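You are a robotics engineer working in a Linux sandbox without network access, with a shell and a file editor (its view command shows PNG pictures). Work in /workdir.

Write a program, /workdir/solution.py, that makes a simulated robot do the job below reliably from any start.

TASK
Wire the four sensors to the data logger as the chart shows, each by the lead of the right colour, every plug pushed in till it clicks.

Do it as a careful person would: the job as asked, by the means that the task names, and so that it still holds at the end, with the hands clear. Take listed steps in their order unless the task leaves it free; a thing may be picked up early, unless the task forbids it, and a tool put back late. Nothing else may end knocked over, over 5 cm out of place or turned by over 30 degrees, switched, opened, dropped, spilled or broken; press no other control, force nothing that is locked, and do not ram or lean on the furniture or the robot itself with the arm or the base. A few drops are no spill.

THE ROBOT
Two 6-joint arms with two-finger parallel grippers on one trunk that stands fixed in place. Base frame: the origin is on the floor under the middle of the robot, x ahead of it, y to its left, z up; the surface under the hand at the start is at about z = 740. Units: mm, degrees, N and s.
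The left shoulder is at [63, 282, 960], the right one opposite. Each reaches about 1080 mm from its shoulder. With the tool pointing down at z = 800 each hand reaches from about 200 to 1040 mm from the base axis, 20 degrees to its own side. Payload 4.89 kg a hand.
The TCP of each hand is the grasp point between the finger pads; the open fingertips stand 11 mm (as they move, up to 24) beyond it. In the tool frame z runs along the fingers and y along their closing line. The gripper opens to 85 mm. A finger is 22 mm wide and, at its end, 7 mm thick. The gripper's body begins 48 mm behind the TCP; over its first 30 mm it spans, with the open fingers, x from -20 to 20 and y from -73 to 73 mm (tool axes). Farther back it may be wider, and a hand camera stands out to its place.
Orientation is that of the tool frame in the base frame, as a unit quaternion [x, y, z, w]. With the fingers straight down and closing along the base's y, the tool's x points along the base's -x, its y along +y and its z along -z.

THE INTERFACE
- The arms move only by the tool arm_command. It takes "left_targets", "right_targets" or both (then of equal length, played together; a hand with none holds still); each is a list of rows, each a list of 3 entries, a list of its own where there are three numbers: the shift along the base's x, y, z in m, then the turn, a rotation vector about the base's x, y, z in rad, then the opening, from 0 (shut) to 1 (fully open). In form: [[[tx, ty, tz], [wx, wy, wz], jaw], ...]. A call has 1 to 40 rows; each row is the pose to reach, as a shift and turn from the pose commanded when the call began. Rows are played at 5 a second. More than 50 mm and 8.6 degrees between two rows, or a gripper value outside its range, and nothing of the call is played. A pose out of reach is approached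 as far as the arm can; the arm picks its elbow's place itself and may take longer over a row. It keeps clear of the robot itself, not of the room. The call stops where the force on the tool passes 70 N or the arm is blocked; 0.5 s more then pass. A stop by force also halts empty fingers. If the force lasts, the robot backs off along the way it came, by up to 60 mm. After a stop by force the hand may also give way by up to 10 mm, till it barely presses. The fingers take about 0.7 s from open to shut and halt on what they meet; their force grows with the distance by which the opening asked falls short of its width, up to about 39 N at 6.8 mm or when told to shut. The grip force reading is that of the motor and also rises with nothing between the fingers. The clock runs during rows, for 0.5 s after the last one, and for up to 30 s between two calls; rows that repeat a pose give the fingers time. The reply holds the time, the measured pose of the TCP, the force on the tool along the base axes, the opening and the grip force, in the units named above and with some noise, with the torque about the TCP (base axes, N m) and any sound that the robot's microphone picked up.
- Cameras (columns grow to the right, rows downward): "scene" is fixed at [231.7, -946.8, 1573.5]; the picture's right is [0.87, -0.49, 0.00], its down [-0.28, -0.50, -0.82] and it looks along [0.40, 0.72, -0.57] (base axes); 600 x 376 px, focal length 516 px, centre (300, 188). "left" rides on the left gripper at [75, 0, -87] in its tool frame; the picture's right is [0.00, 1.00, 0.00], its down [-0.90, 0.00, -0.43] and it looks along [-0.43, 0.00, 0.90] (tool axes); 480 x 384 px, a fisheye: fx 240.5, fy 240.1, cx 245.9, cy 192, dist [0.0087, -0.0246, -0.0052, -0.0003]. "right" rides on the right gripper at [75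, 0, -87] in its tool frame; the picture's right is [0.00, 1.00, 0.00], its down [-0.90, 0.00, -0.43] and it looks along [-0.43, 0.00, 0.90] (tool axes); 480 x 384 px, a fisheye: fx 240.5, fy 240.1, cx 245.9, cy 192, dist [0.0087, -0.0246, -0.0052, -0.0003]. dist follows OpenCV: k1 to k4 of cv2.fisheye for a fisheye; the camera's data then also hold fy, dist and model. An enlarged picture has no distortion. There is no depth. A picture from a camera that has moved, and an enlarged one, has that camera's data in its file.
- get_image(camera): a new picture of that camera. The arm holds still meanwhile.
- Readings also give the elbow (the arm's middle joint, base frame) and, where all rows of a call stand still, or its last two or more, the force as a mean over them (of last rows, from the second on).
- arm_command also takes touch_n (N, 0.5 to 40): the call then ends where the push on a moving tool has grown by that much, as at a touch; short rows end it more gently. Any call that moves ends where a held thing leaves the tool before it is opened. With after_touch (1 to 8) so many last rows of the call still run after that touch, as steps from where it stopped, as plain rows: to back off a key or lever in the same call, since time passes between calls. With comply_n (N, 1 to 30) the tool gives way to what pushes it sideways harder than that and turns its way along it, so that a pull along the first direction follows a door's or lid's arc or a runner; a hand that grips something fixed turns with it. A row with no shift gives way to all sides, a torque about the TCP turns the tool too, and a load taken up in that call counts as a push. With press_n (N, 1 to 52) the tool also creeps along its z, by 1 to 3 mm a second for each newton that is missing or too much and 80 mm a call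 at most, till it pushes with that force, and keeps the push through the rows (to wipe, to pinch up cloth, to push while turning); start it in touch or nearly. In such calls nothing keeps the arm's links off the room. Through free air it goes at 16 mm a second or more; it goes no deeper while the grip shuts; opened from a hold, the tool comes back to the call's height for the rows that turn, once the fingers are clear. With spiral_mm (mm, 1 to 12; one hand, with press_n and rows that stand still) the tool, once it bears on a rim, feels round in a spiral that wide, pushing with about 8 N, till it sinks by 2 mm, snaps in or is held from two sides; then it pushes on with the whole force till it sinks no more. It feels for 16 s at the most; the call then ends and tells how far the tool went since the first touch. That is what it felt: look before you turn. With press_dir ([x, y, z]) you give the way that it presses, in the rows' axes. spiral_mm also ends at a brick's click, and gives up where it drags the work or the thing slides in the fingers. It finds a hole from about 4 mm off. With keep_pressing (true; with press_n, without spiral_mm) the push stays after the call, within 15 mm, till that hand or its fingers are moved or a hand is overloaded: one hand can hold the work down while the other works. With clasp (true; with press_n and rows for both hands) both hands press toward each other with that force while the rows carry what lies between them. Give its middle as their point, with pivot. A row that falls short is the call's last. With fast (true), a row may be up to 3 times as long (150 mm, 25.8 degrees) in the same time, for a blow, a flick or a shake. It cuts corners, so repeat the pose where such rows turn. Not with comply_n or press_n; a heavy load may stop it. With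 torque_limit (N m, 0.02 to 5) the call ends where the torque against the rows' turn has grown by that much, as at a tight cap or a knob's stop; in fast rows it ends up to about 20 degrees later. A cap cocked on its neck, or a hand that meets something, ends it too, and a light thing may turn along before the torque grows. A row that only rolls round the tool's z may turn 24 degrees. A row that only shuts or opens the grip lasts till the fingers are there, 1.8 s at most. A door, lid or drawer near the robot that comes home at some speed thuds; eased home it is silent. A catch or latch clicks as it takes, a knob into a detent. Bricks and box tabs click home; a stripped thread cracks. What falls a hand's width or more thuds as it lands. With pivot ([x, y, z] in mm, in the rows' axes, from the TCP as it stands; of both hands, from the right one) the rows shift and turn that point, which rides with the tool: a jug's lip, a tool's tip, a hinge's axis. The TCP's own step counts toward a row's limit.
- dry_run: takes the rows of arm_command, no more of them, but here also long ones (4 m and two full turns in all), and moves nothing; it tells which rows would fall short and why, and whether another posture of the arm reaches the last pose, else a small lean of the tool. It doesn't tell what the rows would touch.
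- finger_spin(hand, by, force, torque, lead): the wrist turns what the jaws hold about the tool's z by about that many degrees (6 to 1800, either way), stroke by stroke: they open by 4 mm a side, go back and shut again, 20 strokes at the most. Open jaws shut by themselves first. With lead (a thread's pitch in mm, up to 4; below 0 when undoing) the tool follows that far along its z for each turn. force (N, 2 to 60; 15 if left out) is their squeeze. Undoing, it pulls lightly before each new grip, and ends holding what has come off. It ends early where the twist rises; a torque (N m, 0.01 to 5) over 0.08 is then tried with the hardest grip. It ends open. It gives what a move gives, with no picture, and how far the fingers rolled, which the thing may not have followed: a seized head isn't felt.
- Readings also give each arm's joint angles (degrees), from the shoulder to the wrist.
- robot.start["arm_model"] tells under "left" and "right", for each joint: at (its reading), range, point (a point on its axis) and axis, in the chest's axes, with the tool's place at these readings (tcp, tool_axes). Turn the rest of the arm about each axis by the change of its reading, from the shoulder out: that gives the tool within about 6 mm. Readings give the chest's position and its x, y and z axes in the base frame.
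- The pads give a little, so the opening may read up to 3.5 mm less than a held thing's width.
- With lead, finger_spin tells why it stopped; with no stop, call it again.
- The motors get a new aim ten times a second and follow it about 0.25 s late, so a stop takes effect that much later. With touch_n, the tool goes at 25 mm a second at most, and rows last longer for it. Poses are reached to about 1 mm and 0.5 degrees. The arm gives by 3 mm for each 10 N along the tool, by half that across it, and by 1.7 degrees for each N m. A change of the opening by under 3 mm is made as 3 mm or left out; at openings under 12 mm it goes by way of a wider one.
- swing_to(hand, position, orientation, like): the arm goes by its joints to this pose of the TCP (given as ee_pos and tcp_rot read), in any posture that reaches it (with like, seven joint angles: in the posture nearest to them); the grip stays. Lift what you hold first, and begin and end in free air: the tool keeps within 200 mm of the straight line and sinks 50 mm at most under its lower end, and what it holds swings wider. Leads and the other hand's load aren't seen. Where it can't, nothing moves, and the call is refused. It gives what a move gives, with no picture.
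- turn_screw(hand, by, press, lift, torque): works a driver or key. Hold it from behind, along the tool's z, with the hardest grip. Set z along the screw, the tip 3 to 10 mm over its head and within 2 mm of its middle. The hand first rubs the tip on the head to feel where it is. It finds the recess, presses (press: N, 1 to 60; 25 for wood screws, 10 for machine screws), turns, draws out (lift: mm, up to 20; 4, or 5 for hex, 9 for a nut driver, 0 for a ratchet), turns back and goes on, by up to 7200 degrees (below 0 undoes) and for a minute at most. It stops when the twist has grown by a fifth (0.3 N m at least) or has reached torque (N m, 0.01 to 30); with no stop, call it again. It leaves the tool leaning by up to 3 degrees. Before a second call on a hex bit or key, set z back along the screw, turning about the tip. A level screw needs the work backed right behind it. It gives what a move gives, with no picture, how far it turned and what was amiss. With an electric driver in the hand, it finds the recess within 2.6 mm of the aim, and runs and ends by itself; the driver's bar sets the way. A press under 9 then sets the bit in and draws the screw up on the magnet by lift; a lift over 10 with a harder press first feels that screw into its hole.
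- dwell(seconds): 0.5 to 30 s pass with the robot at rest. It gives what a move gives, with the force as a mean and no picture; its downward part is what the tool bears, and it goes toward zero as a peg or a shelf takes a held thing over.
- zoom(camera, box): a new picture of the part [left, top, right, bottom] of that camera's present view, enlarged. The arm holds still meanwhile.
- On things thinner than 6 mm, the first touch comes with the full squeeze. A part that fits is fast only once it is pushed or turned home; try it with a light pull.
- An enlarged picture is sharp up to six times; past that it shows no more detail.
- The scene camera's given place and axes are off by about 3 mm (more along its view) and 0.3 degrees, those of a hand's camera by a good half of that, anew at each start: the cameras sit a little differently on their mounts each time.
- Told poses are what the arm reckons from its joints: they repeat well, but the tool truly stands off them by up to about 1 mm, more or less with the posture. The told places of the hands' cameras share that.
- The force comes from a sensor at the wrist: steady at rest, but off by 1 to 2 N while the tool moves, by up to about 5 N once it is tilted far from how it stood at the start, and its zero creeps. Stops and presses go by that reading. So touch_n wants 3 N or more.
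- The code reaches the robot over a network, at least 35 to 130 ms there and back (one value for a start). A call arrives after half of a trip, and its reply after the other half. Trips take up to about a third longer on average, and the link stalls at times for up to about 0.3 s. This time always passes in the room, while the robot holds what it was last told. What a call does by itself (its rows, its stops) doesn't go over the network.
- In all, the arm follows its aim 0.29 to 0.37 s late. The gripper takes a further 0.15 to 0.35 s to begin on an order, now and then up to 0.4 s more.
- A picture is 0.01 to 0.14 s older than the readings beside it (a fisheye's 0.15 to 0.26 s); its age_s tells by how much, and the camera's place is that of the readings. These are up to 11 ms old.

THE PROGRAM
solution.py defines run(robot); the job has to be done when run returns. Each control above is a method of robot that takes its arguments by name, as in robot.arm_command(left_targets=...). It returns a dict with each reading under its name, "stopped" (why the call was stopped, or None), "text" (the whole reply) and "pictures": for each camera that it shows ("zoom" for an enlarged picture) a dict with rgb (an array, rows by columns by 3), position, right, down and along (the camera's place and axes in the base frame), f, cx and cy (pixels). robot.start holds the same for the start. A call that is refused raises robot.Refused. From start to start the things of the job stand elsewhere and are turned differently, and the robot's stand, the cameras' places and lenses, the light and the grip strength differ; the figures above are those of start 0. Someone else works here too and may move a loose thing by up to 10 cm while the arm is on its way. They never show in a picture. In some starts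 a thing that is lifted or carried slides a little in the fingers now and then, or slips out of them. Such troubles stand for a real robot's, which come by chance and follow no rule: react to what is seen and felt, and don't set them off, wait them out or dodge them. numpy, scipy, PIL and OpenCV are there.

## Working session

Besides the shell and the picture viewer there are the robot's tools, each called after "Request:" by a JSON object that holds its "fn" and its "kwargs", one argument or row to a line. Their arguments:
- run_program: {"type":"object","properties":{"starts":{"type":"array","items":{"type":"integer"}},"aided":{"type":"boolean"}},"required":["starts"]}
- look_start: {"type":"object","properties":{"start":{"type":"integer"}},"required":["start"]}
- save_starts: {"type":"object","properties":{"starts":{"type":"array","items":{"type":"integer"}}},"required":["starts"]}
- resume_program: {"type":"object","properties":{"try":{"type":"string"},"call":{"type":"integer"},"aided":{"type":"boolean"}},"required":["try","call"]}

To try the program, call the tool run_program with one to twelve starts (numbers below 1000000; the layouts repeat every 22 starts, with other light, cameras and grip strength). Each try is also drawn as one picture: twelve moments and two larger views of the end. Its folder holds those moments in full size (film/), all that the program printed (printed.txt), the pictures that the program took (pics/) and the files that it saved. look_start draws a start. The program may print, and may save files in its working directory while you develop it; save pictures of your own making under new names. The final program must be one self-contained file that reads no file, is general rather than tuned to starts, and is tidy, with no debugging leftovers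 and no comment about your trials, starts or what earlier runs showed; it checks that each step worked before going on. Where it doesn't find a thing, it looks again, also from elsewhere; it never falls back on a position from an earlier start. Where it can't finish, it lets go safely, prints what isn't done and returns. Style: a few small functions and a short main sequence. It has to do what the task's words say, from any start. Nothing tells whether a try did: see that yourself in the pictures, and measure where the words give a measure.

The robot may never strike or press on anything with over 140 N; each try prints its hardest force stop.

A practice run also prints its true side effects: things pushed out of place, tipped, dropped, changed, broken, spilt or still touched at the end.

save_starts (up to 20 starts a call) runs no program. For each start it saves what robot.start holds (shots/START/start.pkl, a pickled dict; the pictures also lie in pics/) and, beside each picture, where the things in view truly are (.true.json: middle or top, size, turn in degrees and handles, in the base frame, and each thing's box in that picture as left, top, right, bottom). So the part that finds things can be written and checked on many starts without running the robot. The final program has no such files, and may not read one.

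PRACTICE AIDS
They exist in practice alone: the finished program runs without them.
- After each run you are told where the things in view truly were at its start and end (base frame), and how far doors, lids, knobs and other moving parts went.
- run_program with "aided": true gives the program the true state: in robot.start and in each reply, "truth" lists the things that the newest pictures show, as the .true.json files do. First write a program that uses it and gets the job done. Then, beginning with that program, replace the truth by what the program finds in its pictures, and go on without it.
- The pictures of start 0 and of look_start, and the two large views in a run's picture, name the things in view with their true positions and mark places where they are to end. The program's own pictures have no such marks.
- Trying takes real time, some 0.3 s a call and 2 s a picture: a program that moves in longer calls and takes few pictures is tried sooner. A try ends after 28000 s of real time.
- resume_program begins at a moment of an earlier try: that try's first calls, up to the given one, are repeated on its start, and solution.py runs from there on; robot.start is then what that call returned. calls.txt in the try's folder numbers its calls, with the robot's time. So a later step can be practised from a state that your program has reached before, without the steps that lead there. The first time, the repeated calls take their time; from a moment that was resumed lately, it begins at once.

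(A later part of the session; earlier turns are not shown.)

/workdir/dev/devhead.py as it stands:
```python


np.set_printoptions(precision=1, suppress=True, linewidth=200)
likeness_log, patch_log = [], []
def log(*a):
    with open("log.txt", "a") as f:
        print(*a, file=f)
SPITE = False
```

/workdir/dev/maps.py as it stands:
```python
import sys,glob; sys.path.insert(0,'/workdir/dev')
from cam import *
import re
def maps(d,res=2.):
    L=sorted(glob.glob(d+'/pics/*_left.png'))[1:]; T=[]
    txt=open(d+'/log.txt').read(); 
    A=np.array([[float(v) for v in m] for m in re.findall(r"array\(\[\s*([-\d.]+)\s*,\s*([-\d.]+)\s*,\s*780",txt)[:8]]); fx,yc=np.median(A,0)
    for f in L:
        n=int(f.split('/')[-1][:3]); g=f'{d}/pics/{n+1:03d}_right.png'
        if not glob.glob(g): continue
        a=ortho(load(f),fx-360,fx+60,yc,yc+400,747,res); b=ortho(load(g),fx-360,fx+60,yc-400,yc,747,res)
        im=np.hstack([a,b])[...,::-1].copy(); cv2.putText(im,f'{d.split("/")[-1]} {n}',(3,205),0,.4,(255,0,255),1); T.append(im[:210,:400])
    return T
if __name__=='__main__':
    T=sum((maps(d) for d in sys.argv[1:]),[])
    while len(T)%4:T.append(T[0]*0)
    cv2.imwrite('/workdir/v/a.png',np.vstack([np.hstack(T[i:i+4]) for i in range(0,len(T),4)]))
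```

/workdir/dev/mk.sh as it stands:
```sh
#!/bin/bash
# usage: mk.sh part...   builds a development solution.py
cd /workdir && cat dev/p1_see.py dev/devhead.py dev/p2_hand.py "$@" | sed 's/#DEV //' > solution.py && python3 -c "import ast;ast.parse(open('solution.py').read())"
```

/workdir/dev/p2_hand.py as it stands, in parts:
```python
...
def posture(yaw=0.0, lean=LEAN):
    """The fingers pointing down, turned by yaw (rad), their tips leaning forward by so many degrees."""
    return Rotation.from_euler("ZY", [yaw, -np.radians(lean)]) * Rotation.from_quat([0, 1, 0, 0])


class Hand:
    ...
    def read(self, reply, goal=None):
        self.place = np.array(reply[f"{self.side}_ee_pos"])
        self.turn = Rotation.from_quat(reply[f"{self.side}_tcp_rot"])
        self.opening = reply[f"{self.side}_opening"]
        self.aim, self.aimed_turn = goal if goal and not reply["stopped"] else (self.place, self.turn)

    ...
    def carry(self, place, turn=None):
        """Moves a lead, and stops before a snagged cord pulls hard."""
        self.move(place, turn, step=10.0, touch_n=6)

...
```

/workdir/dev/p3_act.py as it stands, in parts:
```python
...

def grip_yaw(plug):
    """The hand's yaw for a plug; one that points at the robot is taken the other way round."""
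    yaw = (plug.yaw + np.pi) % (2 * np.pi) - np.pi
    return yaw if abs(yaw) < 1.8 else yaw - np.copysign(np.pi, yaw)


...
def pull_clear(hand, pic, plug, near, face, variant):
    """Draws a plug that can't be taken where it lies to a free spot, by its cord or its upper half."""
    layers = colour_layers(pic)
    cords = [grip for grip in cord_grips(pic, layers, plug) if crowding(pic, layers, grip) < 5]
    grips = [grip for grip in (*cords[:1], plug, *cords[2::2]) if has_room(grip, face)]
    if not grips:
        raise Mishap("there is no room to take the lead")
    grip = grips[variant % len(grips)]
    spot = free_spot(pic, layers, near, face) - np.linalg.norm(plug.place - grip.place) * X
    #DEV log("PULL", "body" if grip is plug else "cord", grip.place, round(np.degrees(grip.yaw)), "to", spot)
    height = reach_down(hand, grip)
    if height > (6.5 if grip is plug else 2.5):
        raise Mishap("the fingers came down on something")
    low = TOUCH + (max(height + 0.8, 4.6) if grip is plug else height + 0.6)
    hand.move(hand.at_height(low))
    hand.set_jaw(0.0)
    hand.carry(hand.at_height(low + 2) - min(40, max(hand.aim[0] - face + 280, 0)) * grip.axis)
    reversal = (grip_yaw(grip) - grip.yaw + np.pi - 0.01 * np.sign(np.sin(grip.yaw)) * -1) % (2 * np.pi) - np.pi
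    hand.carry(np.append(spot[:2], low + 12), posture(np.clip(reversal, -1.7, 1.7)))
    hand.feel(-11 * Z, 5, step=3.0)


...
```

```bash
cd /workdir && python3 - <<'E'
s=open('dev/p3_act.py').read()
s=s.replace('''    reversal = (grip_yaw(grip) - grip.yaw + np.pi - 0.01 * np.sign(np.sin(grip.yaw)) * -1) % (2 * np.pi) - np.pi
    hand.carry(np.append(spot[:2], low + 12), posture(np.clip(reversal, -1.7, 1.7)))
''','''    hand.carry(np.append(spot[:2], low + 12), posture(np.clip(grip_yaw(grip) - wrap(grip.yaw), -1.7, 1.7)))
''')
s=s.replace('''def grip_yaw(plug):''','''def wrap(angle):
    return (angle + np.pi) % (2 * np.pi) - np.pi


def grip_yaw(plug):''').replace("yaw = (plug.yaw + np.pi) % (2 * np.pi) - np.pi","yaw = wrap(plug.yaw)")
open('dev/p3_act.py','w').write(s)
E
cat > dev/sum.py <<'E'
import sys,glob,re
import numpy as np
for d in sorted(sum((glob.glob(f'/workdir/runs/{a}*') for a in sys.argv[1:]),[])):
    try: L=open(d+'/log.txt').read().split('\n')
    except FileNotFoundError: print(d,'no log'); continue
    s=''
    for l in L:
        if l.startswith('JOB'): s+=' '+l.split()[-1][:3]
        elif l.startswith('PULL'): s+='(pull '+l.split()[1]+')'
        elif l.startswith('MISHAP'): s+='(!'+l[7:].replace('stopped in row','').replace('the ','')[:44]+')'
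        elif l.startswith('PRESS'): s+='(press again)'
        elif l.startswith('dry'): s+='(dry)'
        elif l.startswith('   went') and 'False' in l: s+='(miss)'
        if 'heard' in l and 'heard: snap' not in l: s+='('+l[l.index('heard'):][:20]+')'
    print(d.split('/')[-1],s)
E
dev/mk.sh dev/p3_act.py
```

```text
(no output)
```

Request:
{"fn": "run_program", "kwargs": {
  "starts": [0,4,5,6,7,8]
}}

```text
start 0: the program ran to its end; ended at 340 s after 207 calls; force stops 0; side effects: none; picture: runs/010_start0/film.png
truly, at the start (base frame, mm): green lead middle [574.0, 156.0, 742.0]; green plug middle [684.0, 269.0, 747.0], turned -67.0 degrees; green plug middle [717.0, 149.0, 747.0], turned -63.0 degrees; red lead middle [617.0, 45.0, 745.0]; red plug middle [761.0, 75.0, 747.0], turned -101.0 degrees; red plug middle [743.0, -31.0, 747.0], turned -98.0 degrees; yellow lead middle [664.0, -41.0, 743.0]; yellow plug middle [817.0, -23.0, 747.0], turned -111.0 degrees; yellow plug middle [767.0, -154.0, 747.0], turned -110.0 degrees; blue lead middle [623.0, -273.0, 743.0]; blue plug middle [768.0, -223.0, 747.0], turned -98.0 degrees; blue plug middle [748.0, -362.0, 747.0], turned -98.0 degrees
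truly, at the end (base frame, mm): green lead middle [748.0, 160.0, 759.0]; green plug middle [869.0, 300.0, 780.0], turned -90.0 degrees; green plug middle [869.0, 20.0, 780.0], turned -90.0 degrees; red lead middle [734.0, 118.0, 758.0]; red plug middle [868.0, 181.0, 780.0], turned -93.0 degrees; red plug middle [869.0, 60.0, 780.0], turned -90.0 degrees; yellow lead middle [735.0, -123.0, 757.0]; yellow plug middle [869.0, -60.0, 780.0], turned -90.0 degrees; yellow plug middle [869.0, -180.0, 780.0], turned -90.0 degrees; blue lead middle [747.0, -161.0, 761.0]; blue plug middle [869.0, -20.0, 780.0], turned -90.0 degrees; blue plug middle [869.0, -300.0, 780.0], turned -90.0 degrees
All eight plugs are in.

start 4: the program ran to its end; ended at 503 s after 319 calls; force stops 0; side effects: none; picture: runs/010_start4/film.png
truly, at the start (base frame, mm): green lead middle [555.0, 246.0, 741.0]; green plug middle [687.0, 324.0, 747.0], turned -86.0 degrees; green plug middle [694.0, 184.0, 747.0], turned -86.0 degrees; red lead middle [635.0, 183.0, 744.0]; red plug middle [788.0, 204.0, 747.0], turned -110.0 degrees; red plug middle [741.0, 72.0, 747.0], turned -109.0 degrees; yellow lead middle [682.0, 94.0, 743.0]; yellow plug middle [834.0, 74.0, 747.0], turned -125.0 degrees; yellow plug middle [753.0, -41.0, 747.0], turned -125.0 degrees; blue lead middle [649.0, -232.0, 743.0]; blue plug middle [785.0, -162.0, 747.0], turned -90.0 degrees; blue plug middle [786.0, -302.0, 747.0], turned -90.0 degrees
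truly, at the end (base frame, mm): green lead middle [758.0, 182.0, 762.0]; green plug middle [869.0, 350.0, 780.0], turned -89.0 degrees; green plug middle [869.0, 70.0, 780.0], turned -89.0 degrees; red lead middle [748.0, 129.0, 760.0]; red plug middle [869.0, 230.0, 780.0], turned -89.0 degrees; red plug middle [869.0, 110.0, 780.0], turned -90.0 degrees; yellow lead middle [749.0, -39.0, 758.0]; yellow plug middle [869.0, -10.0, 780.0], turned -91.0 degrees; yellow plug middle [868.0, -131.0, 780.0], turned -88.0 degrees; blue lead middle [758.0, -79.0, 766.0]; blue plug middle [868.0, 29.0, 780.0], turned -88.0 degrees; blue plug middle [869.0, -250.0, 780.0], turned -90.0 degrees
Trying again: the plug is no longer where it was seen
Trying again: the plug is no longer where it was seen
Trying again: the plug is no longer where it was seen
All eight plugs are in.

start 5: the program ran to its end; ended at 320 s after 205 calls; force stops 0; side effects: none; picture: runs/010_start5/film.png
truly, at the start (base frame, mm): green lead middle [656.0, 303.0, 743.0]; green plug middle [810.0, 304.0, 747.0], turned -117.0 degrees; green plug middle [747.0, 179.0, 747.0], turned -117.0 degrees; red lead middle [675.0, 90.0, 743.0]; red plug middle [822.0, 133.0, 747.0], turned -101.0 degrees; red plug middle [796.0, -5.0, 747.0], turned -101.0 degrees; yellow lead middle [693.0, -144.0, 744.0]; yellow plug middle [821.0, -59.0, 747.0], turned -84.0 degrees; yellow plug middle [836.0, -199.0, 747.0], turned -84.0 degrees; blue lead middle [668.0, -199.0, 743.0]; blue plug middle [808.0, -136.0, 747.0], turned -93.0 degrees; blue plug middle [801.0, -276.0, 747.0], turned -93.0 degrees
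truly, at the end (base frame, mm): green lead middle [747.0, 109.0, 762.0]; green plug middle [869.0, 250.0, 780.0], turned -90.0 degrees; green plug middle [869.0, -30.0, 780.0], turned -90.0 degrees; red lead middle [734.0, 66.0, 757.0]; red plug middle [869.0, 130.0, 780.0], turned -90.0 degrees; red plug middle [869.0, 10.0, 780.0], turned -90.0 degrees; yellow lead middle [734.0, -177.0, 758.0]; yellow plug middle [869.0, -110.0, 780.0], turned -90.0 degrees; yellow plug middle [869.0, -230.0, 780.0], turned -90.0 degrees; blue lead middle [747.0, -213.0, 759.0]; blue plug middle [869.0, -71.0, 780.0], turned -88.0 degrees; blue plug middle [869.0, -350.0, 780.0], turned -90.0 degrees
All eight plugs are in.

start 6: the program ran to its end; ended at 347 s after 206 calls; force stops 0; side effects: none; picture: runs/010_start6/film.png
truly, at the start (base frame, mm): green lead middle [573.0, 259.0, 743.0]; green plug middle [697.0, 349.0, 747.0], turned -81.0 degrees; green plug middle [719.0, 211.0, 747.0], turned -81.0 degrees; red lead middle [571.0, 28.0, 744.0]; red plug middle [661.0, 149.0, 747.0], turned -64.0 degrees; red plug middle [729.0, 22.0, 747.0], turned -72.0 degrees; yellow lead middle [569.0, 12.0, 743.0]; yellow plug middle [697.0, 99.0, 747.0], turned -82.0 degrees; yellow plug middle [712.0, -41.0, 747.0], turned -83.0 degrees; blue lead middle [547.0, -366.0, 743.0]; blue plug middle [631.0, -238.0, 747.0], turned -61.0 degrees; blue plug middle [700.0, -359.0, 747.0], turned -60.0 degrees
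truly, at the end (base frame, mm): green lead middle [649.0, 146.0, 762.0]; green plug middle [769.0, 300.0, 780.0], turned -90.0 degrees; green plug middle [769.0, 20.0, 780.0], turned -90.0 degrees; red lead middle [636.0, 108.0, 758.0]; red plug middle [769.0, 180.0, 780.0], turned -90.0 degrees; red plug middle [769.0, 60.0, 780.0], turned -90.0 degrees; yellow lead middle [659.0, -60.0, 762.0]; yellow plug middle [769.0, -60.0, 780.0], turned -90.0 degrees; yellow plug middle [769.0, -180.0, 780.0], turned -90.0 degrees; blue lead middle [647.0, -160.0, 758.0]; blue plug middle [769.0, -20.0, 780.0], turned -90.0 degrees; blue plug middle [769.0, -300.0, 780.0], turned -90.0 degrees
All eight plugs are in.

start 7: the program ran to its end; ended at 413 s after 244 calls; force stops 0; side effects: none; picture: runs/010_start7/film.png
truly, at the start (base frame, mm): green lead middle [644.0, 376.0, 743.0]; green plug middle [796.0, 401.0, 747.0], turned -108.0 degrees; green plug middle [753.0, 268.0, 747.0], turned -108.0 degrees; red lead middle [588.0, 56.0, 743.0]; red plug middle [710.0, 149.0, 747.0], turned -80.0 degrees; red plug middle [735.0, 12.0, 747.0], turned -80.0 degrees; yellow lead middle [589.0, -151.0, 743.0]; yellow plug middle [689.0, -36.0, 747.0], turned -74.0 degrees; yellow plug middle [742.0, -167.0, 747.0], turned -69.0 degrees; blue lead middle [521.0, -164.0, 741.0]; blue plug middle [656.0, -94.0, 747.0], turned -90.0 degrees; blue plug middle [657.0, -224.0, 747.0], turned -81.0 degrees
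truly, at the end (base frame, mm): green lead middle [699.0, 161.0, 761.0]; green plug middle [819.0, 300.0, 780.0], turned -90.0 degrees; green plug middle [817.0, 21.0, 780.0], turned -94.0 degrees; red lead middle [684.0, 122.0, 757.0]; red plug middle [819.0, 180.0, 780.0], turned -90.0 degrees; red plug middle [819.0, 60.0, 780.0], turned -90.0 degrees; yellow lead middle [684.0, -114.0, 757.0]; yellow plug middle [819.0, -60.0, 780.0], turned -90.0 degrees; yellow plug middle [819.0, -180.0, 780.0], turned -90.0 degrees; blue lead middle [697.0, -160.0, 761.0]; blue plug middle [819.0, -20.0, 780.0], turned -90.0 degrees; blue plug middle [819.0, -300.0, 780.0], turned -90.0 degrees
Trying again: the plug has slid in the fingers
Trying again: stopped in row 12 (left hand): the force on the tool changed by as much as w
All eight plugs are in.

start 8: the program ran to its end; ended at 305 s after 193 calls; force stops 0; side effects: none; picture: runs/010_start8/film.png
truly, at the start (base frame, mm): green lead middle [647.0, 264.0, 743.0]; green plug middle [774.0, 351.0, 747.0], turned -83.0 degrees; green plug middle [791.0, 212.0, 747.0], turned -83.0 degrees; red lead middle [635.0, 87.0, 743.0]; red plug middle [765.0, 169.0, 747.0], turned -85.0 degrees; red plug middle [778.0, 29.0, 747.0], turned -85.0 degrees; yellow lead middle [670.0, -114.0, 743.0]; yellow plug middle [784.0, -24.0, 747.0], turned -84.0 degrees; yellow plug middle [825.0, -161.0, 747.0], turned -80.0 degrees; blue lead middle [643.0, -148.0, 744.0]; blue plug middle [789.0, -96.0, 747.0], turned -94.0 degrees; blue plug middle [769.0, -234.0, 747.0], turned -98.0 degrees
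truly, at the end (base frame, mm): green lead middle [747.0, 161.0, 761.0]; green plug middle [869.0, 300.0, 780.0], turned -90.0 degrees; green plug middle [869.0, 20.0, 780.0], turned -90.0 degrees; red lead middle [735.0, 109.0, 757.0]; red plug middle [869.0, 180.0, 780.0], turned -90.0 degrees; red plug middle [869.0, 60.0, 780.0], turned -90.0 degrees; yellow lead middle [735.0, -124.0, 757.0]; yellow plug middle [869.0, -60.0, 780.0], turned -90.0 degrees; yellow plug middle [869.0, -180.0, 780.0], turned -90.0 degrees; blue lead middle [747.0, -161.0, 762.0]; blue plug middle [869.0, -20.0, 780.0], turned -90.0 degrees; blue plug middle [869.0, -300.0, 780.0], turned -90.0 degrees
All eight plugs are in.
```

```bash
cd /workdir; python3 dev/sum.py 010
```

```text
010_start0  GPS LAM BEA LEA 1 4 3 2(pull body) 2
010_start4  GPS BEA LEA LAM 3 2 1(pull cord) 4 1(pull body) 1(pull cord) 1(!plug is no longer where it was seen) 1(!plug is no longer where it was seen) 1(!plug is no longer where it was seen) 1(pull cord) 1(press again)
010_start5  BEA 1 LAM 2 LEA GPS 3 4(pull cord) 4
010_start6  GPS LEA 1 2 3 BEA 4 LAM(pull cord) LAM
010_start7  LEA 1 2 GPS(pull cord) 4 BEA 3 LAM GPS(!plug has slid in fingers) GPS(pull cord)(! 12 (left hand): force on tool changed by as) GPS
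010_start8  BEA LAM GPS 1 2 LEA 4 3
```

```bash
cd /workdir && python3 dev/maps.py runs/010_start7 runs/010_start4;  grep -h "seated" runs/010_*/log.txt | awk '{printf "%s ", $0; if (NR%4==0) print ""}' | sed 's/   seated//g; s/True//g' ; echo; sed -n '/^JOB.* GPS/,$p' runs/010_start7/log.txt | awk '/^JOB/{p=($NF=="GPS")} p' | grep -v "seen\|^both" | cut -c1-150
```

```text
 GPS [-1.6 -1.4  0. ] 0.77   LEAN [-2.6  1.5  0. ] 0.65   1 [-1.7  0.3  0. ] 0.74   2 [-0.9  0.1  0. ] 0.72  
 3 [-0.3 -0.1  0. ] 0.71   4 [-0.3 -0.3  0. ] 0.73   LAMBDA [-0.8 -0.1  0. ] 0.75   BEACON [-0.8  0.5  0. ] 0.76  
 GPS [ 0.3 -1.9  0. ] 0.73   LEAN [-0.3 -0.4  0. ] 0.74   1 [0.3 0.8 0. ] 0.68   2 [0. 1. 0.] 0.7  
 3 [-1.5 -2.8  0. ] 0.69   4 [-0.6 -0.4  0. ] 0.69   LAMBDA [-2.4 -1.8  0. ] 0.71   BEACON [-5.5  2.9  0. ] 0.66  
 GPS [ 0.4 -1.7  0. ] 0.72   LEAN [ 0.1 -0.2  0. ] 0.73   1 [0.8 0.7 0. ] 0.7   2 [0.4 0.7 0. ] 0.7  
 3 [-1.3 -2.8  0. ] 0.7   4 [-0.7 -0.4  0. ] 0.7   LAMBDA [-2.1 -1.8  0. ] 0.7   BEACON [-1.9  1.2  0. ] 0.73  
 GPS [-2.  -1.4  0. ] 0.77   LEAN [-1.3 -0.7  0. ] 0.75   1 [-1.1 -0.8  0. ] 0.71   2 [-0.6 -0.7  0. ] 0.72  
 3 [-4.3 -0.8  0. ] 0.66   4 [-4.  -0.1  0. ] 0.7   LAMBDA [-3.7 -0.2  0. ] 0.75   BEACON [-3.3  0.3  0. ] 0.73  
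 GPS [-0.7 -1.3  0. ] 0.75   LEAN [-1.  -0.6  0. ] 0.76   1 [-0.7 -0.4  0. ] 0.71   2 [-0.5  0.4  0. ] 0.7  
 3 [-0.  -1.4  0. ] 0.61   4 [-0.2 -1.   0. ] 0.63   LAMBDA [-0.5  0.2  0. ] 0.69   BEACON [-1.3  1.8  0. ] 0.67  
 GPS [-3.3 -1.   0. ] 0.74   LEAN [-3.4 -0.6  0. ] 0.72   1 [-3.4  0.2  0. ] 0.68   2 [-4.6  1.5  0. ] 0.56  
 3 [-1.7 -1.9  0. ] 0.72   4 [-1.7 -1.6  0. ] 0.74   LAMBDA [-1.3 -0.9  0. ] 0.76   BEACON [-1.2 -0.5  0. ] 0.77  
 GPS [-2.6 -0.7  0. ] 0.73   LEAN [-2.2 -0.2  0. ] 0.74   1 [-1.6 -0.4  0. ] 0.66   2 [-1.7  0.2  0. ] 0.64  
 3 [-1.   0.2  0. ] 0.71   4 [-1.2 -0.4  0. ] 0.74   LAMBDA [-1.8 -0.6  0. ] 0.75   BEACON [-1.8 -0.6  0. ] 0.75  

JOB green [792.7 393.7 747. ] GPS
  r 127.5 [ 532.5 -429.6 1000.5] F [0.  0.8 0.4] open 85.3  
  l 129.9 [778.  387.9 822.5] F [-0.5  0.3  0.3] open 24.4  
   close [794.8 393.3 747. ] 50 0.83 0
PULL cord [771.8 365.7 747. ] 50 to [686.8 393.3 744. ]
  l 131.2 [766.8 359.8 822.7] F [ 0.  -0.1  0.4] open 24.4  
  l 136.1 [766.6 360.  765.4] F [-1.   0.3  0.6] open 24.4 {'touch_n': 5} stopped in row 22 (left hand): the force on the tool changed by as much as w
   touch 0.2
  l 137.2 [766.6 360.  765.5] F [-0.6  0.4  0.1] open 24.4  
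  l 138.8 [766.4 359.9 766.1] F [-1.   0.3  0.5] open 3.6  
  l 141.3 [740.9 329.5 767.7] F [-0.1  0.3  0.4] open 3.6 {'touch_n': 6} 
  l 145.7 [686.9 392.9 778.1] F [-0.2  0.  -0.1] open 3.6 {'touch_n': 6} 
  l 147.4 [686.8 393.  767.2] F [-0.1 -0.2  0.3] open 3.6 {'touch_n': 5} 
  l 148.9 [686.8 392.9 767.2] F [-0.2  0.   0.1] open 24.4  
  l 150.3 [686.3 393.3 842.4] F [-0.4 -0.1 -0.3] open 24.4  
JOB green [717.6 411.5 747. ] GPS
  r 306.5 [ 533.8 -430.5  999.3] F [0.5 0.5 0.4] open 85.3  
  l 308.9 [712.2 404.8 821.6] F [-0.3  0.3  0.2] open 23.9  
   close [718.9 411.3 747. ] 53 0.84 0
  l 310.3 [714.4 404.3 822. ] F [-0.5  0.3  0.6] open 23.9  
  l 315.1 [714.4 404.3 765.2] F [-0.3  0.4  1.9] open 23.9 {'touch_n': 5} stopped in row 21 (left hand): the force on the tool changed by as much as w
   touch 0.0
  l 316.3 [713.6 405.2 766.3] F [-0.5 -0.5  0.9] open 23.9  
  l 318.0 [713.6 405.2 766.3] F [-0.7  0.   1.1] open 14.1  
   in hand [719.3 411.6 747. ] [0.4 0.3 0. ] [52.1  0. ] 0.83 0.0
  l 321.3 [713.4 404.4 822.1] F [-0.1  0.1  0.4] open 14.1 {'touch_n': 6} 
  l 327.2 [776.4 299.4 822.1] F [-0.6  0.9  0.8] open 14.1 {'touch_n': 6} 
  l 328.5 [776.7 299.2 799.4] F [-0.3  0.4  0.5] open 14.1  
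   in hand [786.9 298.5 780.1] [1.7 0.1 0. ] [-0.4  1.7] 0.85 0.0
  l 330.5 [776.5 299.3 822.2] F [-0.2  0.   0. ] open 14.1 {'touch_n': 10} 
  l 336.4 [713.5 404.3 822. ] F [-0.2  0.   0.8] open 14.1 {'touch_n': 10} 
  l 340.1 [714.2 404.5 767.2] F [-0.2  0.1  0.7] open 14.1 {'touch_n': 5} 
  l 341.6 [714.2 404.5 767.2] F [-0.1 -0.1  0.5] open 23.5  
  l 343.0 [714.4 404.3 842.2] F [-0.9  0.4  0.5] open 23.5  
MISHAP the plug has slid in the fingers
JOB green [718.6 411.  747. ] GPS
  r 348.2 [ 533.3 -430.2  999. ] F [1.  1.1 0.6] open 85.3  
  l 350.6 [713.3 404.  822.4] F [-0.3  0.2  0.3] open 23.9  
   close [719.6 410.6 747. ] 53 0.84 0
PULL cord [683.6 357.9 747. ] 63 to [613.8 440.6 744. ]
  l 352.2 [678.7 350.5 822. ] F [-0.7  0.6  0.5] open 23.9  
  l 357.0 [679.3 350.6 765.2] F [-0.2  0.6  1.2] open 24.4 {'touch_n': 5} stopped in row 21 (left hand): the force on the tool changed by as much as w
   touch 0.0
  l 358.1 [679.3 350.6 765.2] F [-0.1  0.5  0.6] open 24.4  
  l 359.9 [679.2 350.6 766. ] F [-0.7  0.1  0.6] open 3.6  
  l 362.4 [660.5 314.2 768.1] F [0.1 0.9 0.6] open 3.6 {'touch_n': 6} 
  l 367.5 [626.6 406.5 775.2] F [ 0.5 -2.   0.9] open 3.6 {'touch_n': 6} stopped in row 12 (left hand): the force on the tool changed by as much as wa
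  l 369.2 [626.9 407.3 775.2] F [-0.4  0.   0.7] open 24.4  
  l 370.6 [626.3 406.8 841.9] F [-0.4  0.6  0.4] open 24.4  
MISHAP stopped in row 12 (left hand): the force on the tool changed by as much as was asked; the commanded pose now lies on the row's line, as far alo
JOB green [705.4 384.3 747. ] GPS
  r 375.9 [ 533.4 -429.6  999. ] F [0.9 1.6 0.5] open 85.3  
  l 378.2 [696.6 383.1 821.7] F [-0.2  0.2  0.9] open 23.5  
   close [705.5 384.8 747. ] 13 0.84 0
  l 379.5 [696.9 383.6 821.6] F [-0.3  0.1  0.5] open 23.5  
  l 384.4 [697.3 383.6 765.3] F [-0.3  0.9  2. ] open 23.5 {'touch_n': 5} stopped in row 21 (left hand): the force on the tool changed by as much as w
   touch 0.1
  l 385.5 [697.  383.6 766.4] F [-0.5  0.   1.2] open 23.5  
  l 387.3 [697.  383.5 766.4] F [-0.4  0.2  1.4] open 14.5  
   in hand [706.3 384.9 747. ] [0.8 0.1 0. ] [13.3  0. ] 0.84 0.0
  l 390.6 [697.1 383.3 821.7] F [-0.3  0.5 -0.2] open 14.5 {'touch_n': 6} 
  l 396.1 [775.6 298.3 821.7] F [-1.1  0.7  0.4] open 14.5 {'touch_n': 6} 
  l 397.5 [775.7 298.5 799.9] F [-0.6  0.3  1.2] open 14.5  
   in hand [785.7 297.7 780.5] [ 0.5 -0.1  0. ] [0.1 1. ] 0.85 0.0
   ring [3.  1.2 0. ] 0.89
  l 398.8 [791.2 299.5 799.7] F [-0.4  0.4  0.3] open 14.5  
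  l 402.2 [809.3 299.6 799.1] F [-2.   1.4  0.5] open 14.1 {'touch_n': 20} stopped in row 14 (left hand): the force on the tool changed by as much as 
   went 17.3 True [-0.5 -0.2]
  l 403.7 [809.3 299.6 799.2] F [-17.6   2.9   4.2] open 14.1  
  l 404.9 [809.2 299.6 799. ] F [-8.5  2.6  1.6] open 14.1  
  l 407.2 [809.2 299.6 799.1] F [-0.9  0.7  1.1] open 23.5  
  l 408.4 [810.9 299.5 841.9] F [-0.8  0.1  0.6] open 23.5  
   seated GPS [-3.3 -1.   0. ] 0.74 True
   seated LEAN [-3.4 -0.6  0. ] 0.72 True
   seated 1 [-3.4  0.2  0. ] 0.68 True
   seated 2 [-4.6  1.5  0. ] 0.56 True
   seated 3 [-1.7 -1.9  0. ] 0.72 True
   seated 4 [-1.7 -1.6  0. ] 0.74 True
   seated LAMBDA [-1.3 -0.9  0. ] 0.76 True
   seated BEACON [-1.2 -0.5  0. ] 0.77 True
```

View /workdir/v/a.png

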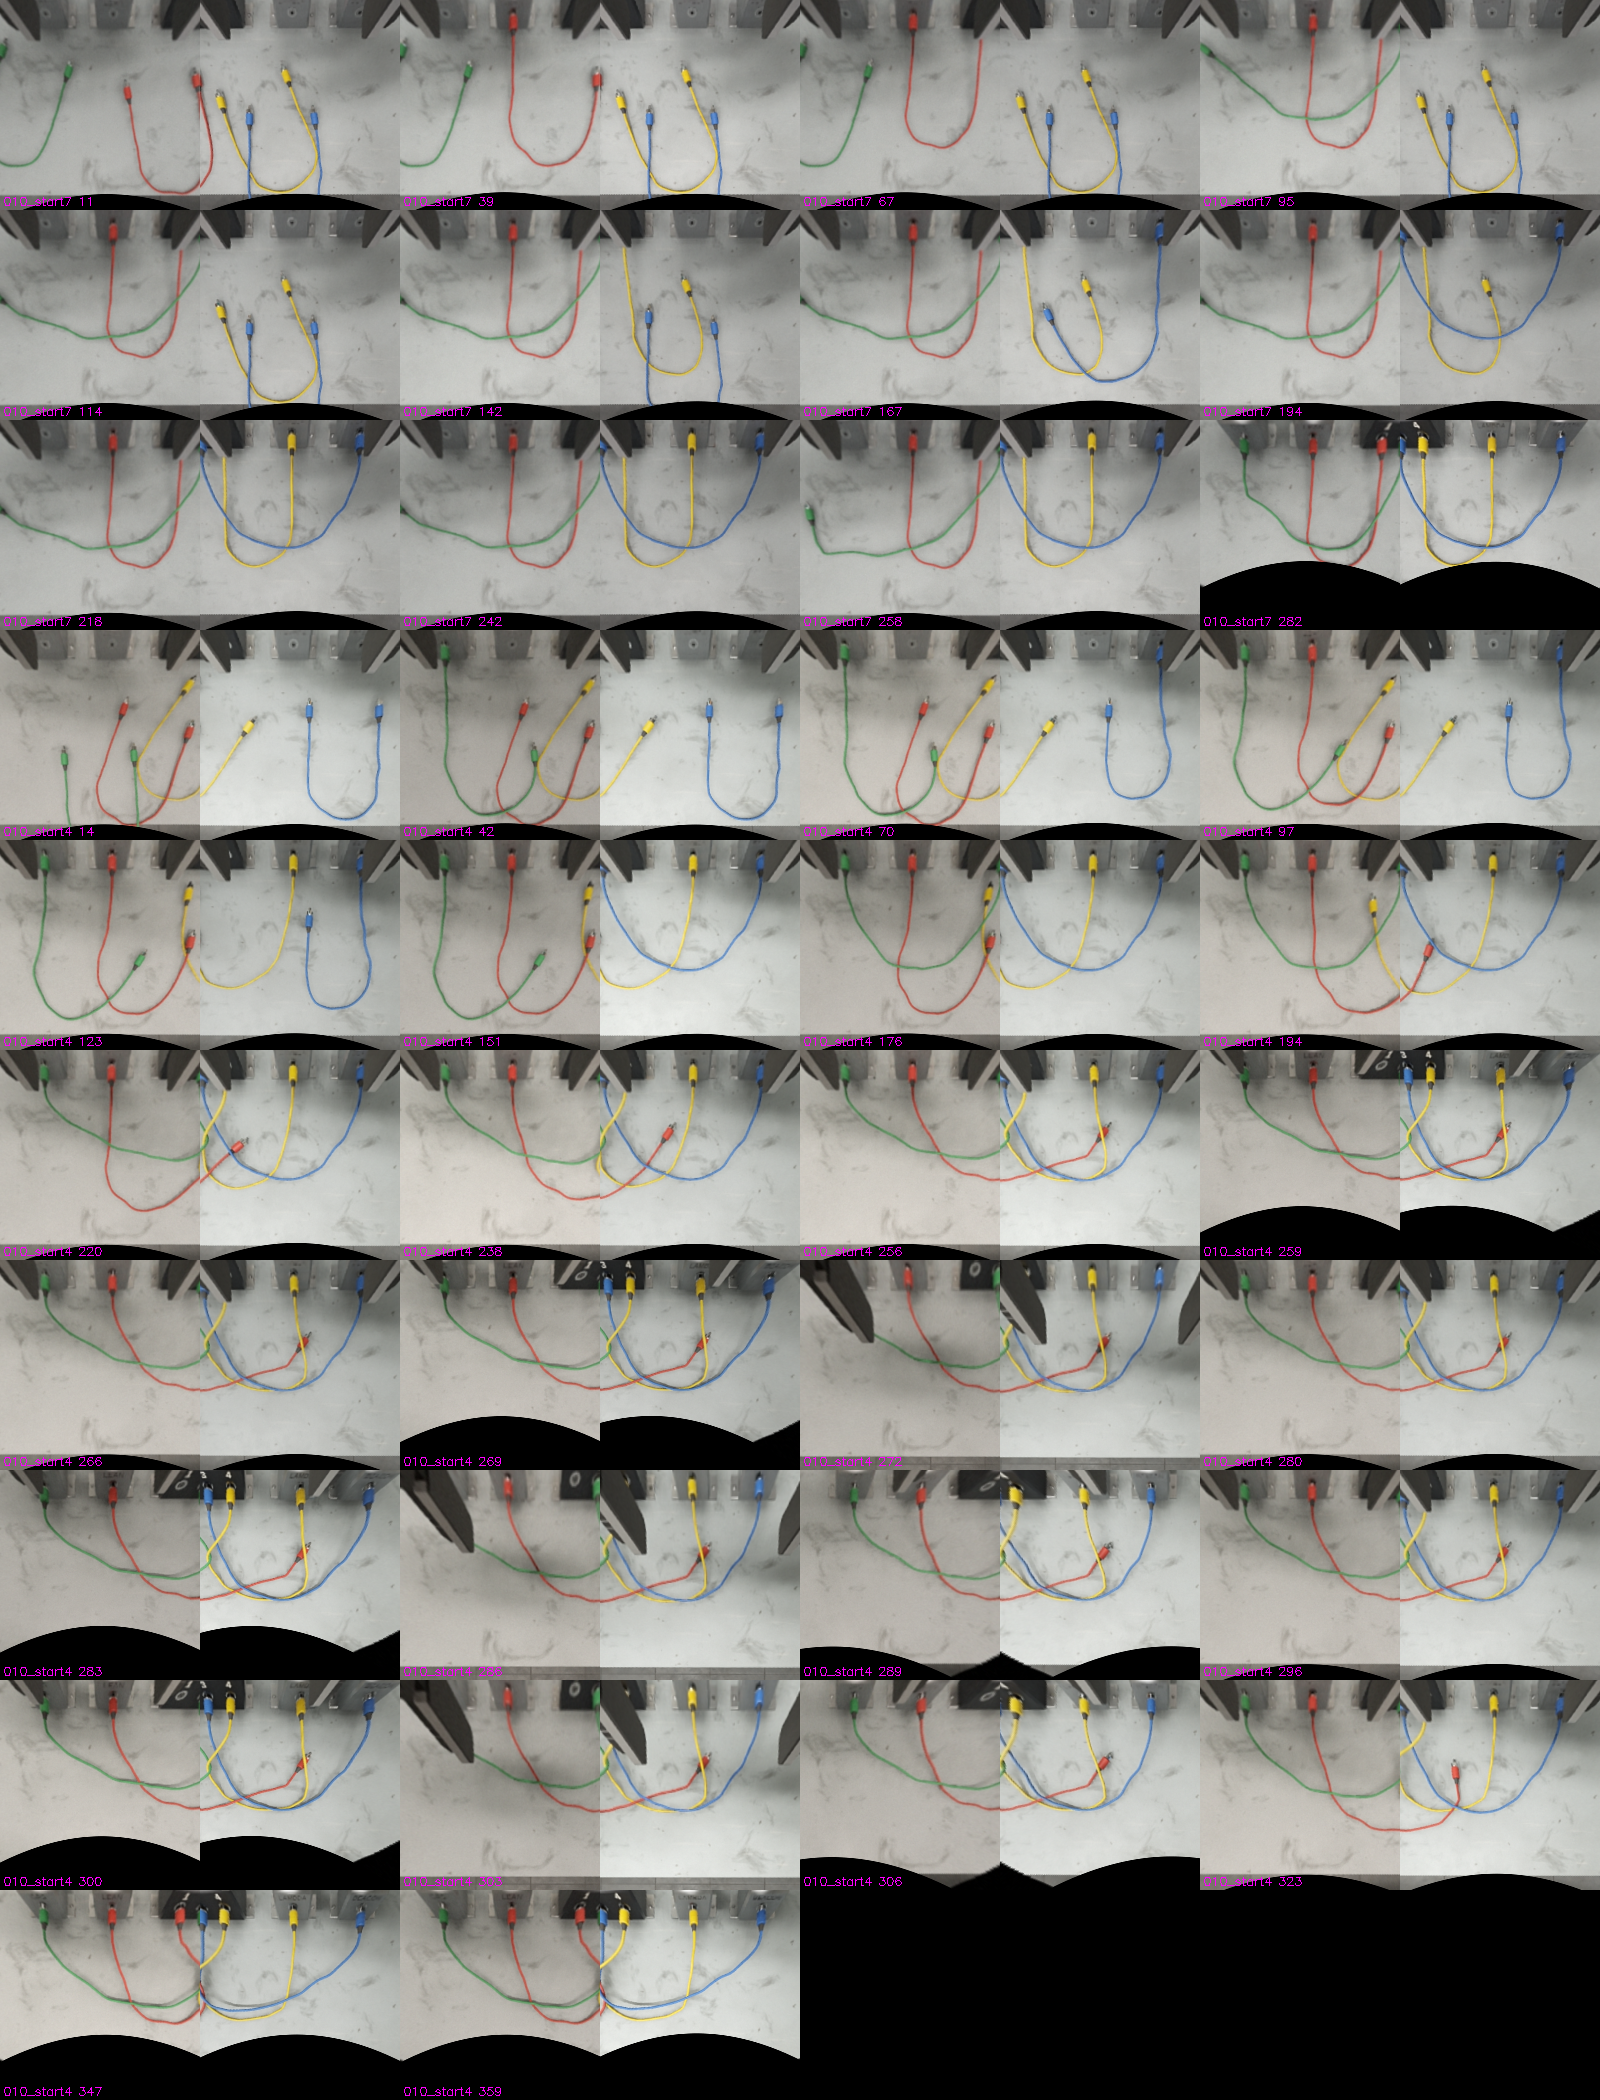

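```bash
cd /workdir && awk '/^JOB/{n++} (n==2||n>=7)' runs/010_start4/log.txt | grep -v "^both" | sed 's/the force on the tool changed.*//; s/stopped in row/STOP/; s/{.touch_n.: \([0-9]*\)}/T\1/' | cut -c1-120 | grep -v "open 8[45]"; grep -h "in hand" runs/010_*/log.txt | sed 's/[][]/ /g' | awk '$5!="747."{print $6}' | sort -n | uniq -c | awk '{printf "%s:%s ",$2,$1}'; grep -h "went" runs/010_*/log.txt | sed 's/[][]/ /g' | awk '{printf "%s/%s/%s ",$2,$4,$5}'
```

```text
JOB blue [ 783.5 -302.6  747. ] BEACON
  r 54.5 [ 774.3 -303.1  822.3] F [-0.7  0.  -0.2] open 23.5  
   close [ 784.  -302.3  747. ] 1 0.84 0
  r 55.8 [ 775.3 -303.2  822.3] F [-0.7 -0.2  0.1] open 23.5  
  r 60.7 [ 775.2 -302.4  765. ] F [-0.8 -0.2  0.8] open 23.5 T5 STOP 22 (right hand): 
   touch -0.2
  r 61.8 [ 775.4 -302.3  766.2] F [-0.7 -0.3  0.6] open 23.5  
  r 63.3 [ 775.4 -302.3  766.1] F [-0.7  0.   0.7] open 14.0  
   in hand [ 783.7 -302.4  747. ] [-0.3 -0.   0. ] [0.2 0. ] 0.81 0.0
  r 66.5 [ 775.1 -302.   822.5] F [-0.6  0.3  0.2] open 14.0 T6 
  r 70.3 [ 824.  -249.9  822.3] F [-0.5 -0.2  0.2] open 14.0 T6 
  r 71.6 [ 824.1 -250.1  799.1] F [-1.1 -0.3 -0.2] open 14.0  
   in hand [ 832.9 -250.3  780. ] [ 0.6 -0.1  0. ] [0.1 0.4] 0.83 0.0
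   ring [ 4.5 -0.8  0. ] 0.86
  r 72.8 [ 841.6 -250.9  799.3] F [-1.2 -0.6  0.1] open 14.0  
  r 76.2 [ 858.7 -250.4  799.3] F [-1.2 -1.3 -1.5] open 14.0 T20 STOP 14 (right hand): 
   went 17.4 True [0.3 0.1]
  r 77.6 [ 858.8 -250.3  799.5] F [-18.2  -1.6   2.9] open 14.0  
  r 78.7 [ 858.7 -250.4  799.3] F [-8.  -0.5  0.3] open 14.0  
  r 80.7 [ 858.7 -250.4  799.3] F [-1.1 -0.2  0. ] open 24.0  
  r 81.7 [ 860.1 -251.1  841.8] F [-0.7 -0.6  0.1] open 24.0  
   seen blue [ 783.1 -162.3  747. ] -3 0.77 0
   seen green [695.  187.3 747. ] 2 0.77 154
   seen yellow [752.3 -44.  747. ] -35 0.78 0
   seen red [787.3 207.1 747. ] -20 0.73 0
   seen red [740.   69.1 747. ] -18 0.77 3
   seen yellow [832.2  70.1 747. ] -34 0.74 18
JOB red [739.8  66.6 747. ] 1
  l 242.6 [732.1  69.9 821.7] F [1.  0.2 0.6] open 24.0  
   close [740.7  72.1 747. ] -14 0.83 137
PULL cord [680.   91.8 747. ] -24 to [654.8  24.1 744. ]
  l 244.1 [672.3  96.2 821.7] F [1.5 0.1 0.2] open 24.0  
  l 249.0 [672.3  95.8 765.2] F [1.3 0.1 1.5] open 24.0 T5 STOP 22 (left hand): 
   touch 0.0
  l 250.1 [672.2  95.8 765.3] F [ 1.3 -0.1  0.7] open 24.0  
  l 251.8 [672.2  95.7 765.5] F [1.6 0.3 0.7] open 3.5  
  l 254.3 [635.8 112.2 767.6] F [ 1.8 -0.1  0.2] open 3.5 T6 
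  l 258.8 [655.   24.3 777.9] F [0.9 0.7 0.1] open 3.5 T6 
  l 260.5 [655.   24.4 767.6] F [1.1 0.3 1.8] open 3.5 T5 
  l 262.0 [655.   24.7 766.5] F [1.4 0.4 0.4] open 23.5  
  l 263.3 [655.4  24.4 841.8] F [1.2 0.  0.2] open 23.5  
   seen red [724.9  -2.6 747. ] -20 0.79 98
   seen yellow [813.  109.5 747. ] 7 0.69 0
JOB yellow [813.  109.5 747. ] 4
  r 272.1 [805.2 107.5 822.4] F [-0.8 -0.2  0.4] open 24.0  
   close [812.4 104.1 747. ] 7 0.85 1
  r 273.4 [804.8 101.8 823.2] F [-1.   0.9  0.5] open 24.0  
  r 278.2 [804.9 101.8 765.2] F [-0.8  0.1  1.1] open 24.0 T5 STOP 21 (right hand): 
   touch 0.0
  r 279.3 [804.8 101.9 766.2] F [-0.6  0.7  0.7] open 24.0  
  r 280.8 [804.8 101.9 766.2] F [-1.   0.3  0.8] open 14.0  
   in hand [813.4 102.9 747. ] [ 1.  -1.3  0. ] [7.2 0. ] 0.8 0.0
  r 284.9 [804.9 102.8 821.8] F [-0.3 -0.3 -0.1] open 14.0 T6 
  r 290.1 [827.6  -2.9 821.6] F [-0.6  0.3 -0.6] open 14.0 T6 
  r 291.4 [827.6  -2.9 799.4] F [-0.1 -0.1  0.3] open 14.0  
   in hand [836.4  -3.  780.2] [ 0.2 -0.2  0. ] [-1.5  0.5] 0.76 0.0
   ring [ 0.  -6.2  0. ] -0.02
  r 292.7 [826.8  -8.8 799.4] F [-0.9  1.  -0.2] open 14.0  
   in hand [836.1  -9.4 780.2] [ 0.6 -0.7  0. ] [-1.8  0.7] 0.76 0.0
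   ring [-0.2 -0.8  0. ] 0.65
  r 293.9 [840.2  -9.9 799. ] F [-1.   0.3 -0.2] open 14.0  
  r 297.3 [858.6 -10.1 799.1] F [-3.   0.4 -0.2] open 14.0 T20 STOP 14 (right hand): 
   went 18.4 True [ 1.  -0.2]
  r 298.8 [858.6 -10.1 799.2] F [-17.5  -2.1   3. ] open 14.0  
  r 299.9 [858.4 -10.2 798.9] F [-4.3  0.8  0.4] open 14.0  
  r 301.4 [859.6 -10.5 799.2] F [-0.5 -0.1 -0.3] open 24.0  
  r 302.5 [859.7 -10.6 841.9] F [-1.4  0.  -0.2] open 24.0  
   seen red [751.9 -23.  747. ] -51 0.72 6
JOB red [751.9 -23.  747. ] 1
  l 310.1 [746.1 -16.4 821.8] F [1.2 0.5 0.2] open 24.5  
   close [754.7 -18.1 747. ] -49 0.73 214
PULL body [754.7 -18.1 747. ] -49 to [770.7 -76.1 744. ]
  l 311.4 [749.4 -11.9 821.6] F [ 1.  -0.1  0. ] open 24.5  
  l 316.1 [750.3 -11.1 769.3] F [3.1 0.7 2.1] open 24.8 T5 STOP 20 (left hand): 
   touch 4.1
  l 317.1 [749.5 -11.6 770.2] F [3.2 1.2 1.7] open 24.8  
  l 318.8 [749.6 -11.3 771.3] F [1.3 0.3 2.8] open 14.0  
  l 321.3 [723.7  18.5 771.5] F [ 3.2 -0.2  0.3] open 14.0 T6 
  l 326.5 [769.2 -77.3 781.4] F [1.  0.3 0.1] open 14.0 T6 
  l 328.2 [769.3 -77.  771.2] F [0.8 0.2 1.1] open 14.0 T5 
  l 329.7 [769.3 -77.  771.3] F [1.1 0.1 0.6] open 24.0  
  l 331.0 [769.4 -77.1 841.6] F [ 1.2  0.4 -0.2] open 24.0  
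   seen red [778.1 -82.6 747. ] -34 0.76 0
JOB red [778.1 -82.6 747. ] 1
  l 339.2 [769.9 -79.  821.2] F [1.3 0.4 0.2] open 24.0  
   close [780.3 -77.5 747. ] -34 0.84 0
PULL cord [750.6 -57.2 747. ] -34 to [ 726.3 -167.5  744. ]
  l 340.5 [743.  -53.1 821.5] F [ 1.6 -0.3 -0.1] open 24.0  
  l 345.3 [742.7 -53.1 765. ] F [1.4 0.1 1.2] open 24.0 T5 STOP 21 (left hand): 
   touch -0.2
  l 346.4 [742.7 -53.  765.1] F [1.3 0.  0.9] open 24.0  
  l 348.1 [742.7 -53.  765.3] F [1.3 0.1 0.8] open 3.5  
  l 350.6 [709.8 -30.5 767.5] F [ 2.  -0.1 -0.4] open 3.5 T6 
  l 357.0 [ 725.9 -166.9  777.5] F [2.3 1.8 0.3] open 3.5 T6 
  l 358.7 [ 726.7 -167.4  767.7] F [3.5 1.8 2.6] open 3.5 T5 
  l 360.2 [ 727.9 -166.4  767.4] F [4.3 1.6 2.2] open 24.5  
  l 361.5 [ 726.3 -167.4  841.7] F [1.  0.2 0.2] open 24.5  
   seen red [ 779.  -151.9  747. ] -37 0.68 240
JOB red [ 779.  -151.9  747. ] 1
  l 372.9 [ 771.8 -147.5  821.5] F [1.5 0.9 0. ] open 24.0  
MISHAP the plug is no longer where it was seen
   seen red [ 780.9 -153.8  747. ] -1 0.43 211
JOB red [ 780.9 -153.8  747. ] 1
  l 386.2 [ 771.3 -153.5  822.1] F [1.  0.4 0.6] open 24.5  
MISHAP the plug is no longer where it was seen
   seen red [ 780.2 -153.6  747. ] -36 0.68 123
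JOB red [ 780.2 -153.6  747. ] 1
  l 403.1 [ 772.8 -149.2  821.5] F [1.5 0.2 0. ] open 24.0  
MISHAP the plug is no longer where it was seen
   seen red [ 780.  -153.9  747. ] -36 0.68 123
JOB red [ 780.  -153.9  747. ] 1
  l 420.0 [ 772.8 -149.2  821.9] F [ 1.2  0.4 -0.1] open 24.5  
   close [ 782.  -148.2  747. ] -36 0.72 234
PULL cord [726.5 -79.9 747. ] -75 to [684.  -74.2 744. ]
  l 422.1 [724.9 -71.6 822.4] F [1.4 0.2 0.1] open 24.5  
  l 427.0 [724.7 -71.2 765.1] F [1.5 0.1 0.9] open 24.5 T5 STOP 22 (left hand): 
   touch -0.1
  l 428.1 [724.8 -71.2 765.1] F [1.4 0.2 0.6] open 24.5  
  l 429.6 [725.  -71.  765.4] F [1.3 0.4 0. ] open 3.5  
  l 432.1 [714.4 -32.7 767.8] F [ 1.5 -0.3 -0.5] open 3.5 T6 
  l 435.0 [684.4 -74.4 777.9] F [2.8 0.9 0.4] open 3.5 T6 
  l 436.8 [684.1 -73.7 769.4] F [1.8 0.4 2.1] open 3.5 T5 STOP 5 (left hand): 
  l 438.3 [684.3 -73.8 769.5] F [ 1.7 -0.4  0.7] open 24.0  
  l 439.6 [684.9 -73.5 840.8] F [ 3.2 -0.4 -0.8] open 24.0  
   seen red [760.5 -54.9 747. ] 7 0.75 0
JOB red [760.5 -54.9 747. ] 1
  l 447.9 [751.6 -56.2 821.2] F [0.9 0.1 0.6] open 23.5  
   close [761.6 -50.  747. ] 7 0.84 0
  l 449.1 [753.3 -51.2 821.4] F [ 0.7 -0.4  0.3] open 23.5  
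  l 454.0 [753.4 -51.1 765.1] F [1.2 0.  1.7] open 23.5 T5 STOP 22 (left hand): 
   touch -0.1
  l 455.1 [753.1 -51.2 766.2] F [ 1.  -0.7  0.4] open 23.5  
  l 456.6 [753.1 -51.2 766.3] F [ 0.7 -0.4  0.7] open 14.0  
   in hand [760.5 -47.  747. ] [-1.1  3.   0. ] [7.6 0. ] 0.81 0.0
  l 459.8 [753.5 -51.4 821.6] F [ 0.7 -0.1 -0.1] open 14.0 T6 
  l 467.9 [829.2 110.1 821.6] F [ 0.8 -0.6  0.1] open 14.0 T6 
  l 469.2 [829.3 110.  799.3] F [ 0.9 -0.2  0.6] open 14.0  
   in hand [837.2 113.5 780. ] [0.1 0.4 0. ] [2.6 0.2] 0.76 0.0
   ring [-1.5 -0.   0. ] 0.56
  l 470.4 [840.8 110.1 799.4] F [ 0.2 -0.6 -0.1] open 14.0  
  l 473.9 [860.3 110.  799.3] F [-1.1  0.3 -0.2] open 14.0 T20 STOP 15 (left hand): 
   went 19.2 True [-0.2  0. ]
  l 475.4 [860.4 110.2 799.4] F [-16.1   2.5   3.1] open 14.0  
  l 476.5 [860.3 110.2 799.2] F [-6.6  2.2  0.8] open 14.0  
  l 478.4 [860.2 110.2 799.3] F [ 1.  -0.2  0.1] open 24.0  
  l 479.5 [861.4 110.2 841.4] F [ 1.   0.  -0.3] open 24.0  
   seated GPS [ 0.3 -1.9  0. ] 0.73 True
   seated LEAN [-0.3 -0.4  0. ] 0.74 True
   seated 1 [0.3 0.8 0. ] 0.68 True
   seated 2 [0. 1. 0.] 0.7 True
   seated 3 [-1.5 -2.8  0. ] 0.69 True
   seated 4 [-0.6 -0.4  0. ] 0.69 True
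   seated LAMBDA [-2.4 -1.8  0. ] 0.71 True
   seated BEACON [-5.5  2.9  0. ] 0.66 True
PRESS AGAIN BEACON
  r 486.7 [ 855.3 -250.   842.6] F [-1.3 -0.2  0.2] open 24.5  
  r 489.8 [ 855.5 -250.2  800. ] F [-1.   0.2  0.6] open 24.5 T8 
  r 491.3 [ 855.6 -250.5  800.1] F [-0.8 -1.6  0.2] open 14.0  
  r 493.3 [ 859.7 -250.5  800.1] F [-1.7 -0.4  1.4] open 14.0 T20 STOP 7 (right hand): 
  r 494.8 [ 859.8 -250.4  800.2] F [-18.3  -3.5   4. ] open 14.0  
  r 495.9 [ 859.6 -250.5  799.9] F [-5.5 -1.8  0.8] open 14.0  
  r 497.8 [ 859.6 -250.5  800. ] F [-1.  -0.1  0.4] open 24.0  
  r 498.9 [ 860.8 -249.8  841.7] F [-0.5  0.2  0.1] open 24.0  
   seated GPS [ 0.4 -1.7  0. ] 0.72 True
   seated LEAN [ 0.1 -0.2  0. ] 0.73 True
   seated 1 [0.8 0.7 0. ] 0.7 True
   seated 2 [0.4 0.7 0. ] 0.7 True
   seated 3 [-1.3 -2.8  0. ] 0.7 True
   seated 4 [-0.7 -0.4  0. ] 0.7 True
   seated LAMBDA [-2.1 -1.8  0. ] 0.7 True
   seated BEACON [-1.9  1.2  0. ] 0.73 True
-0.7:1 -0.6:2 -0.4:1 -0.3:3 -0.2:3 -0.1:2 0.:2 0.1:2 0.2:5 0.3:5 0.4:8 0.5:4 0.6:9 0.7:4 0.8:1 0.9:2 1.2:1 1.7:1 17.9/-0.1/-0. 17.6/0./0.3 16.6/-0.2/0.1 17.5/-0.8/0.1 17.8/-0.1/0.4 18.3/0.5/0.2 17.2/0.2/-0.3 18.8/0.7/0.3 18.6/0.3/0.1 17.4/0.3/0.1 18.4/0.4/-0.4 18.8/0.3/0.1 17.9/0./-0.5 18.9/-1.1/-0.3 18.4/1./-0.2 19.2/-0.2/0. 16.0/0.9/0.3 16.4/0.5/-0.2 15.8/0.6/-0. 16.5/0.9/0.2 16.9/0.9/0.1 17.1/-1.1/0.2 16.8/-0.3/-0.1 16.9/-0.3/-0. 17.9/0./0.2 17.2/-0.6/0.1 18.2/-0.7/0.1 18.1/0.6/0.1 19.4/-0.2/-0.2 16.9/-0.7/0.2 18.1/0.1/0.2 17.5/-0.4/0.1 17.0/0.7/0.5 17.6/0.4/-0.1 18.9/-0.1/-0.2 17.7/0.9/0. 17.4/0.5/0.5 17.2/-0.1/-0.1 16.6/0.3/0.2 17.3/-0.5/-0.2 15.5/0.6/0.3 17.2/0.9/-0.1 17.2/0.1/0.3 17.2/0.2/0. 17.6/0.5/0.2 17.0/-0./0.3 16.9/-0./0.4 17.4/1.1/0.3 
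```

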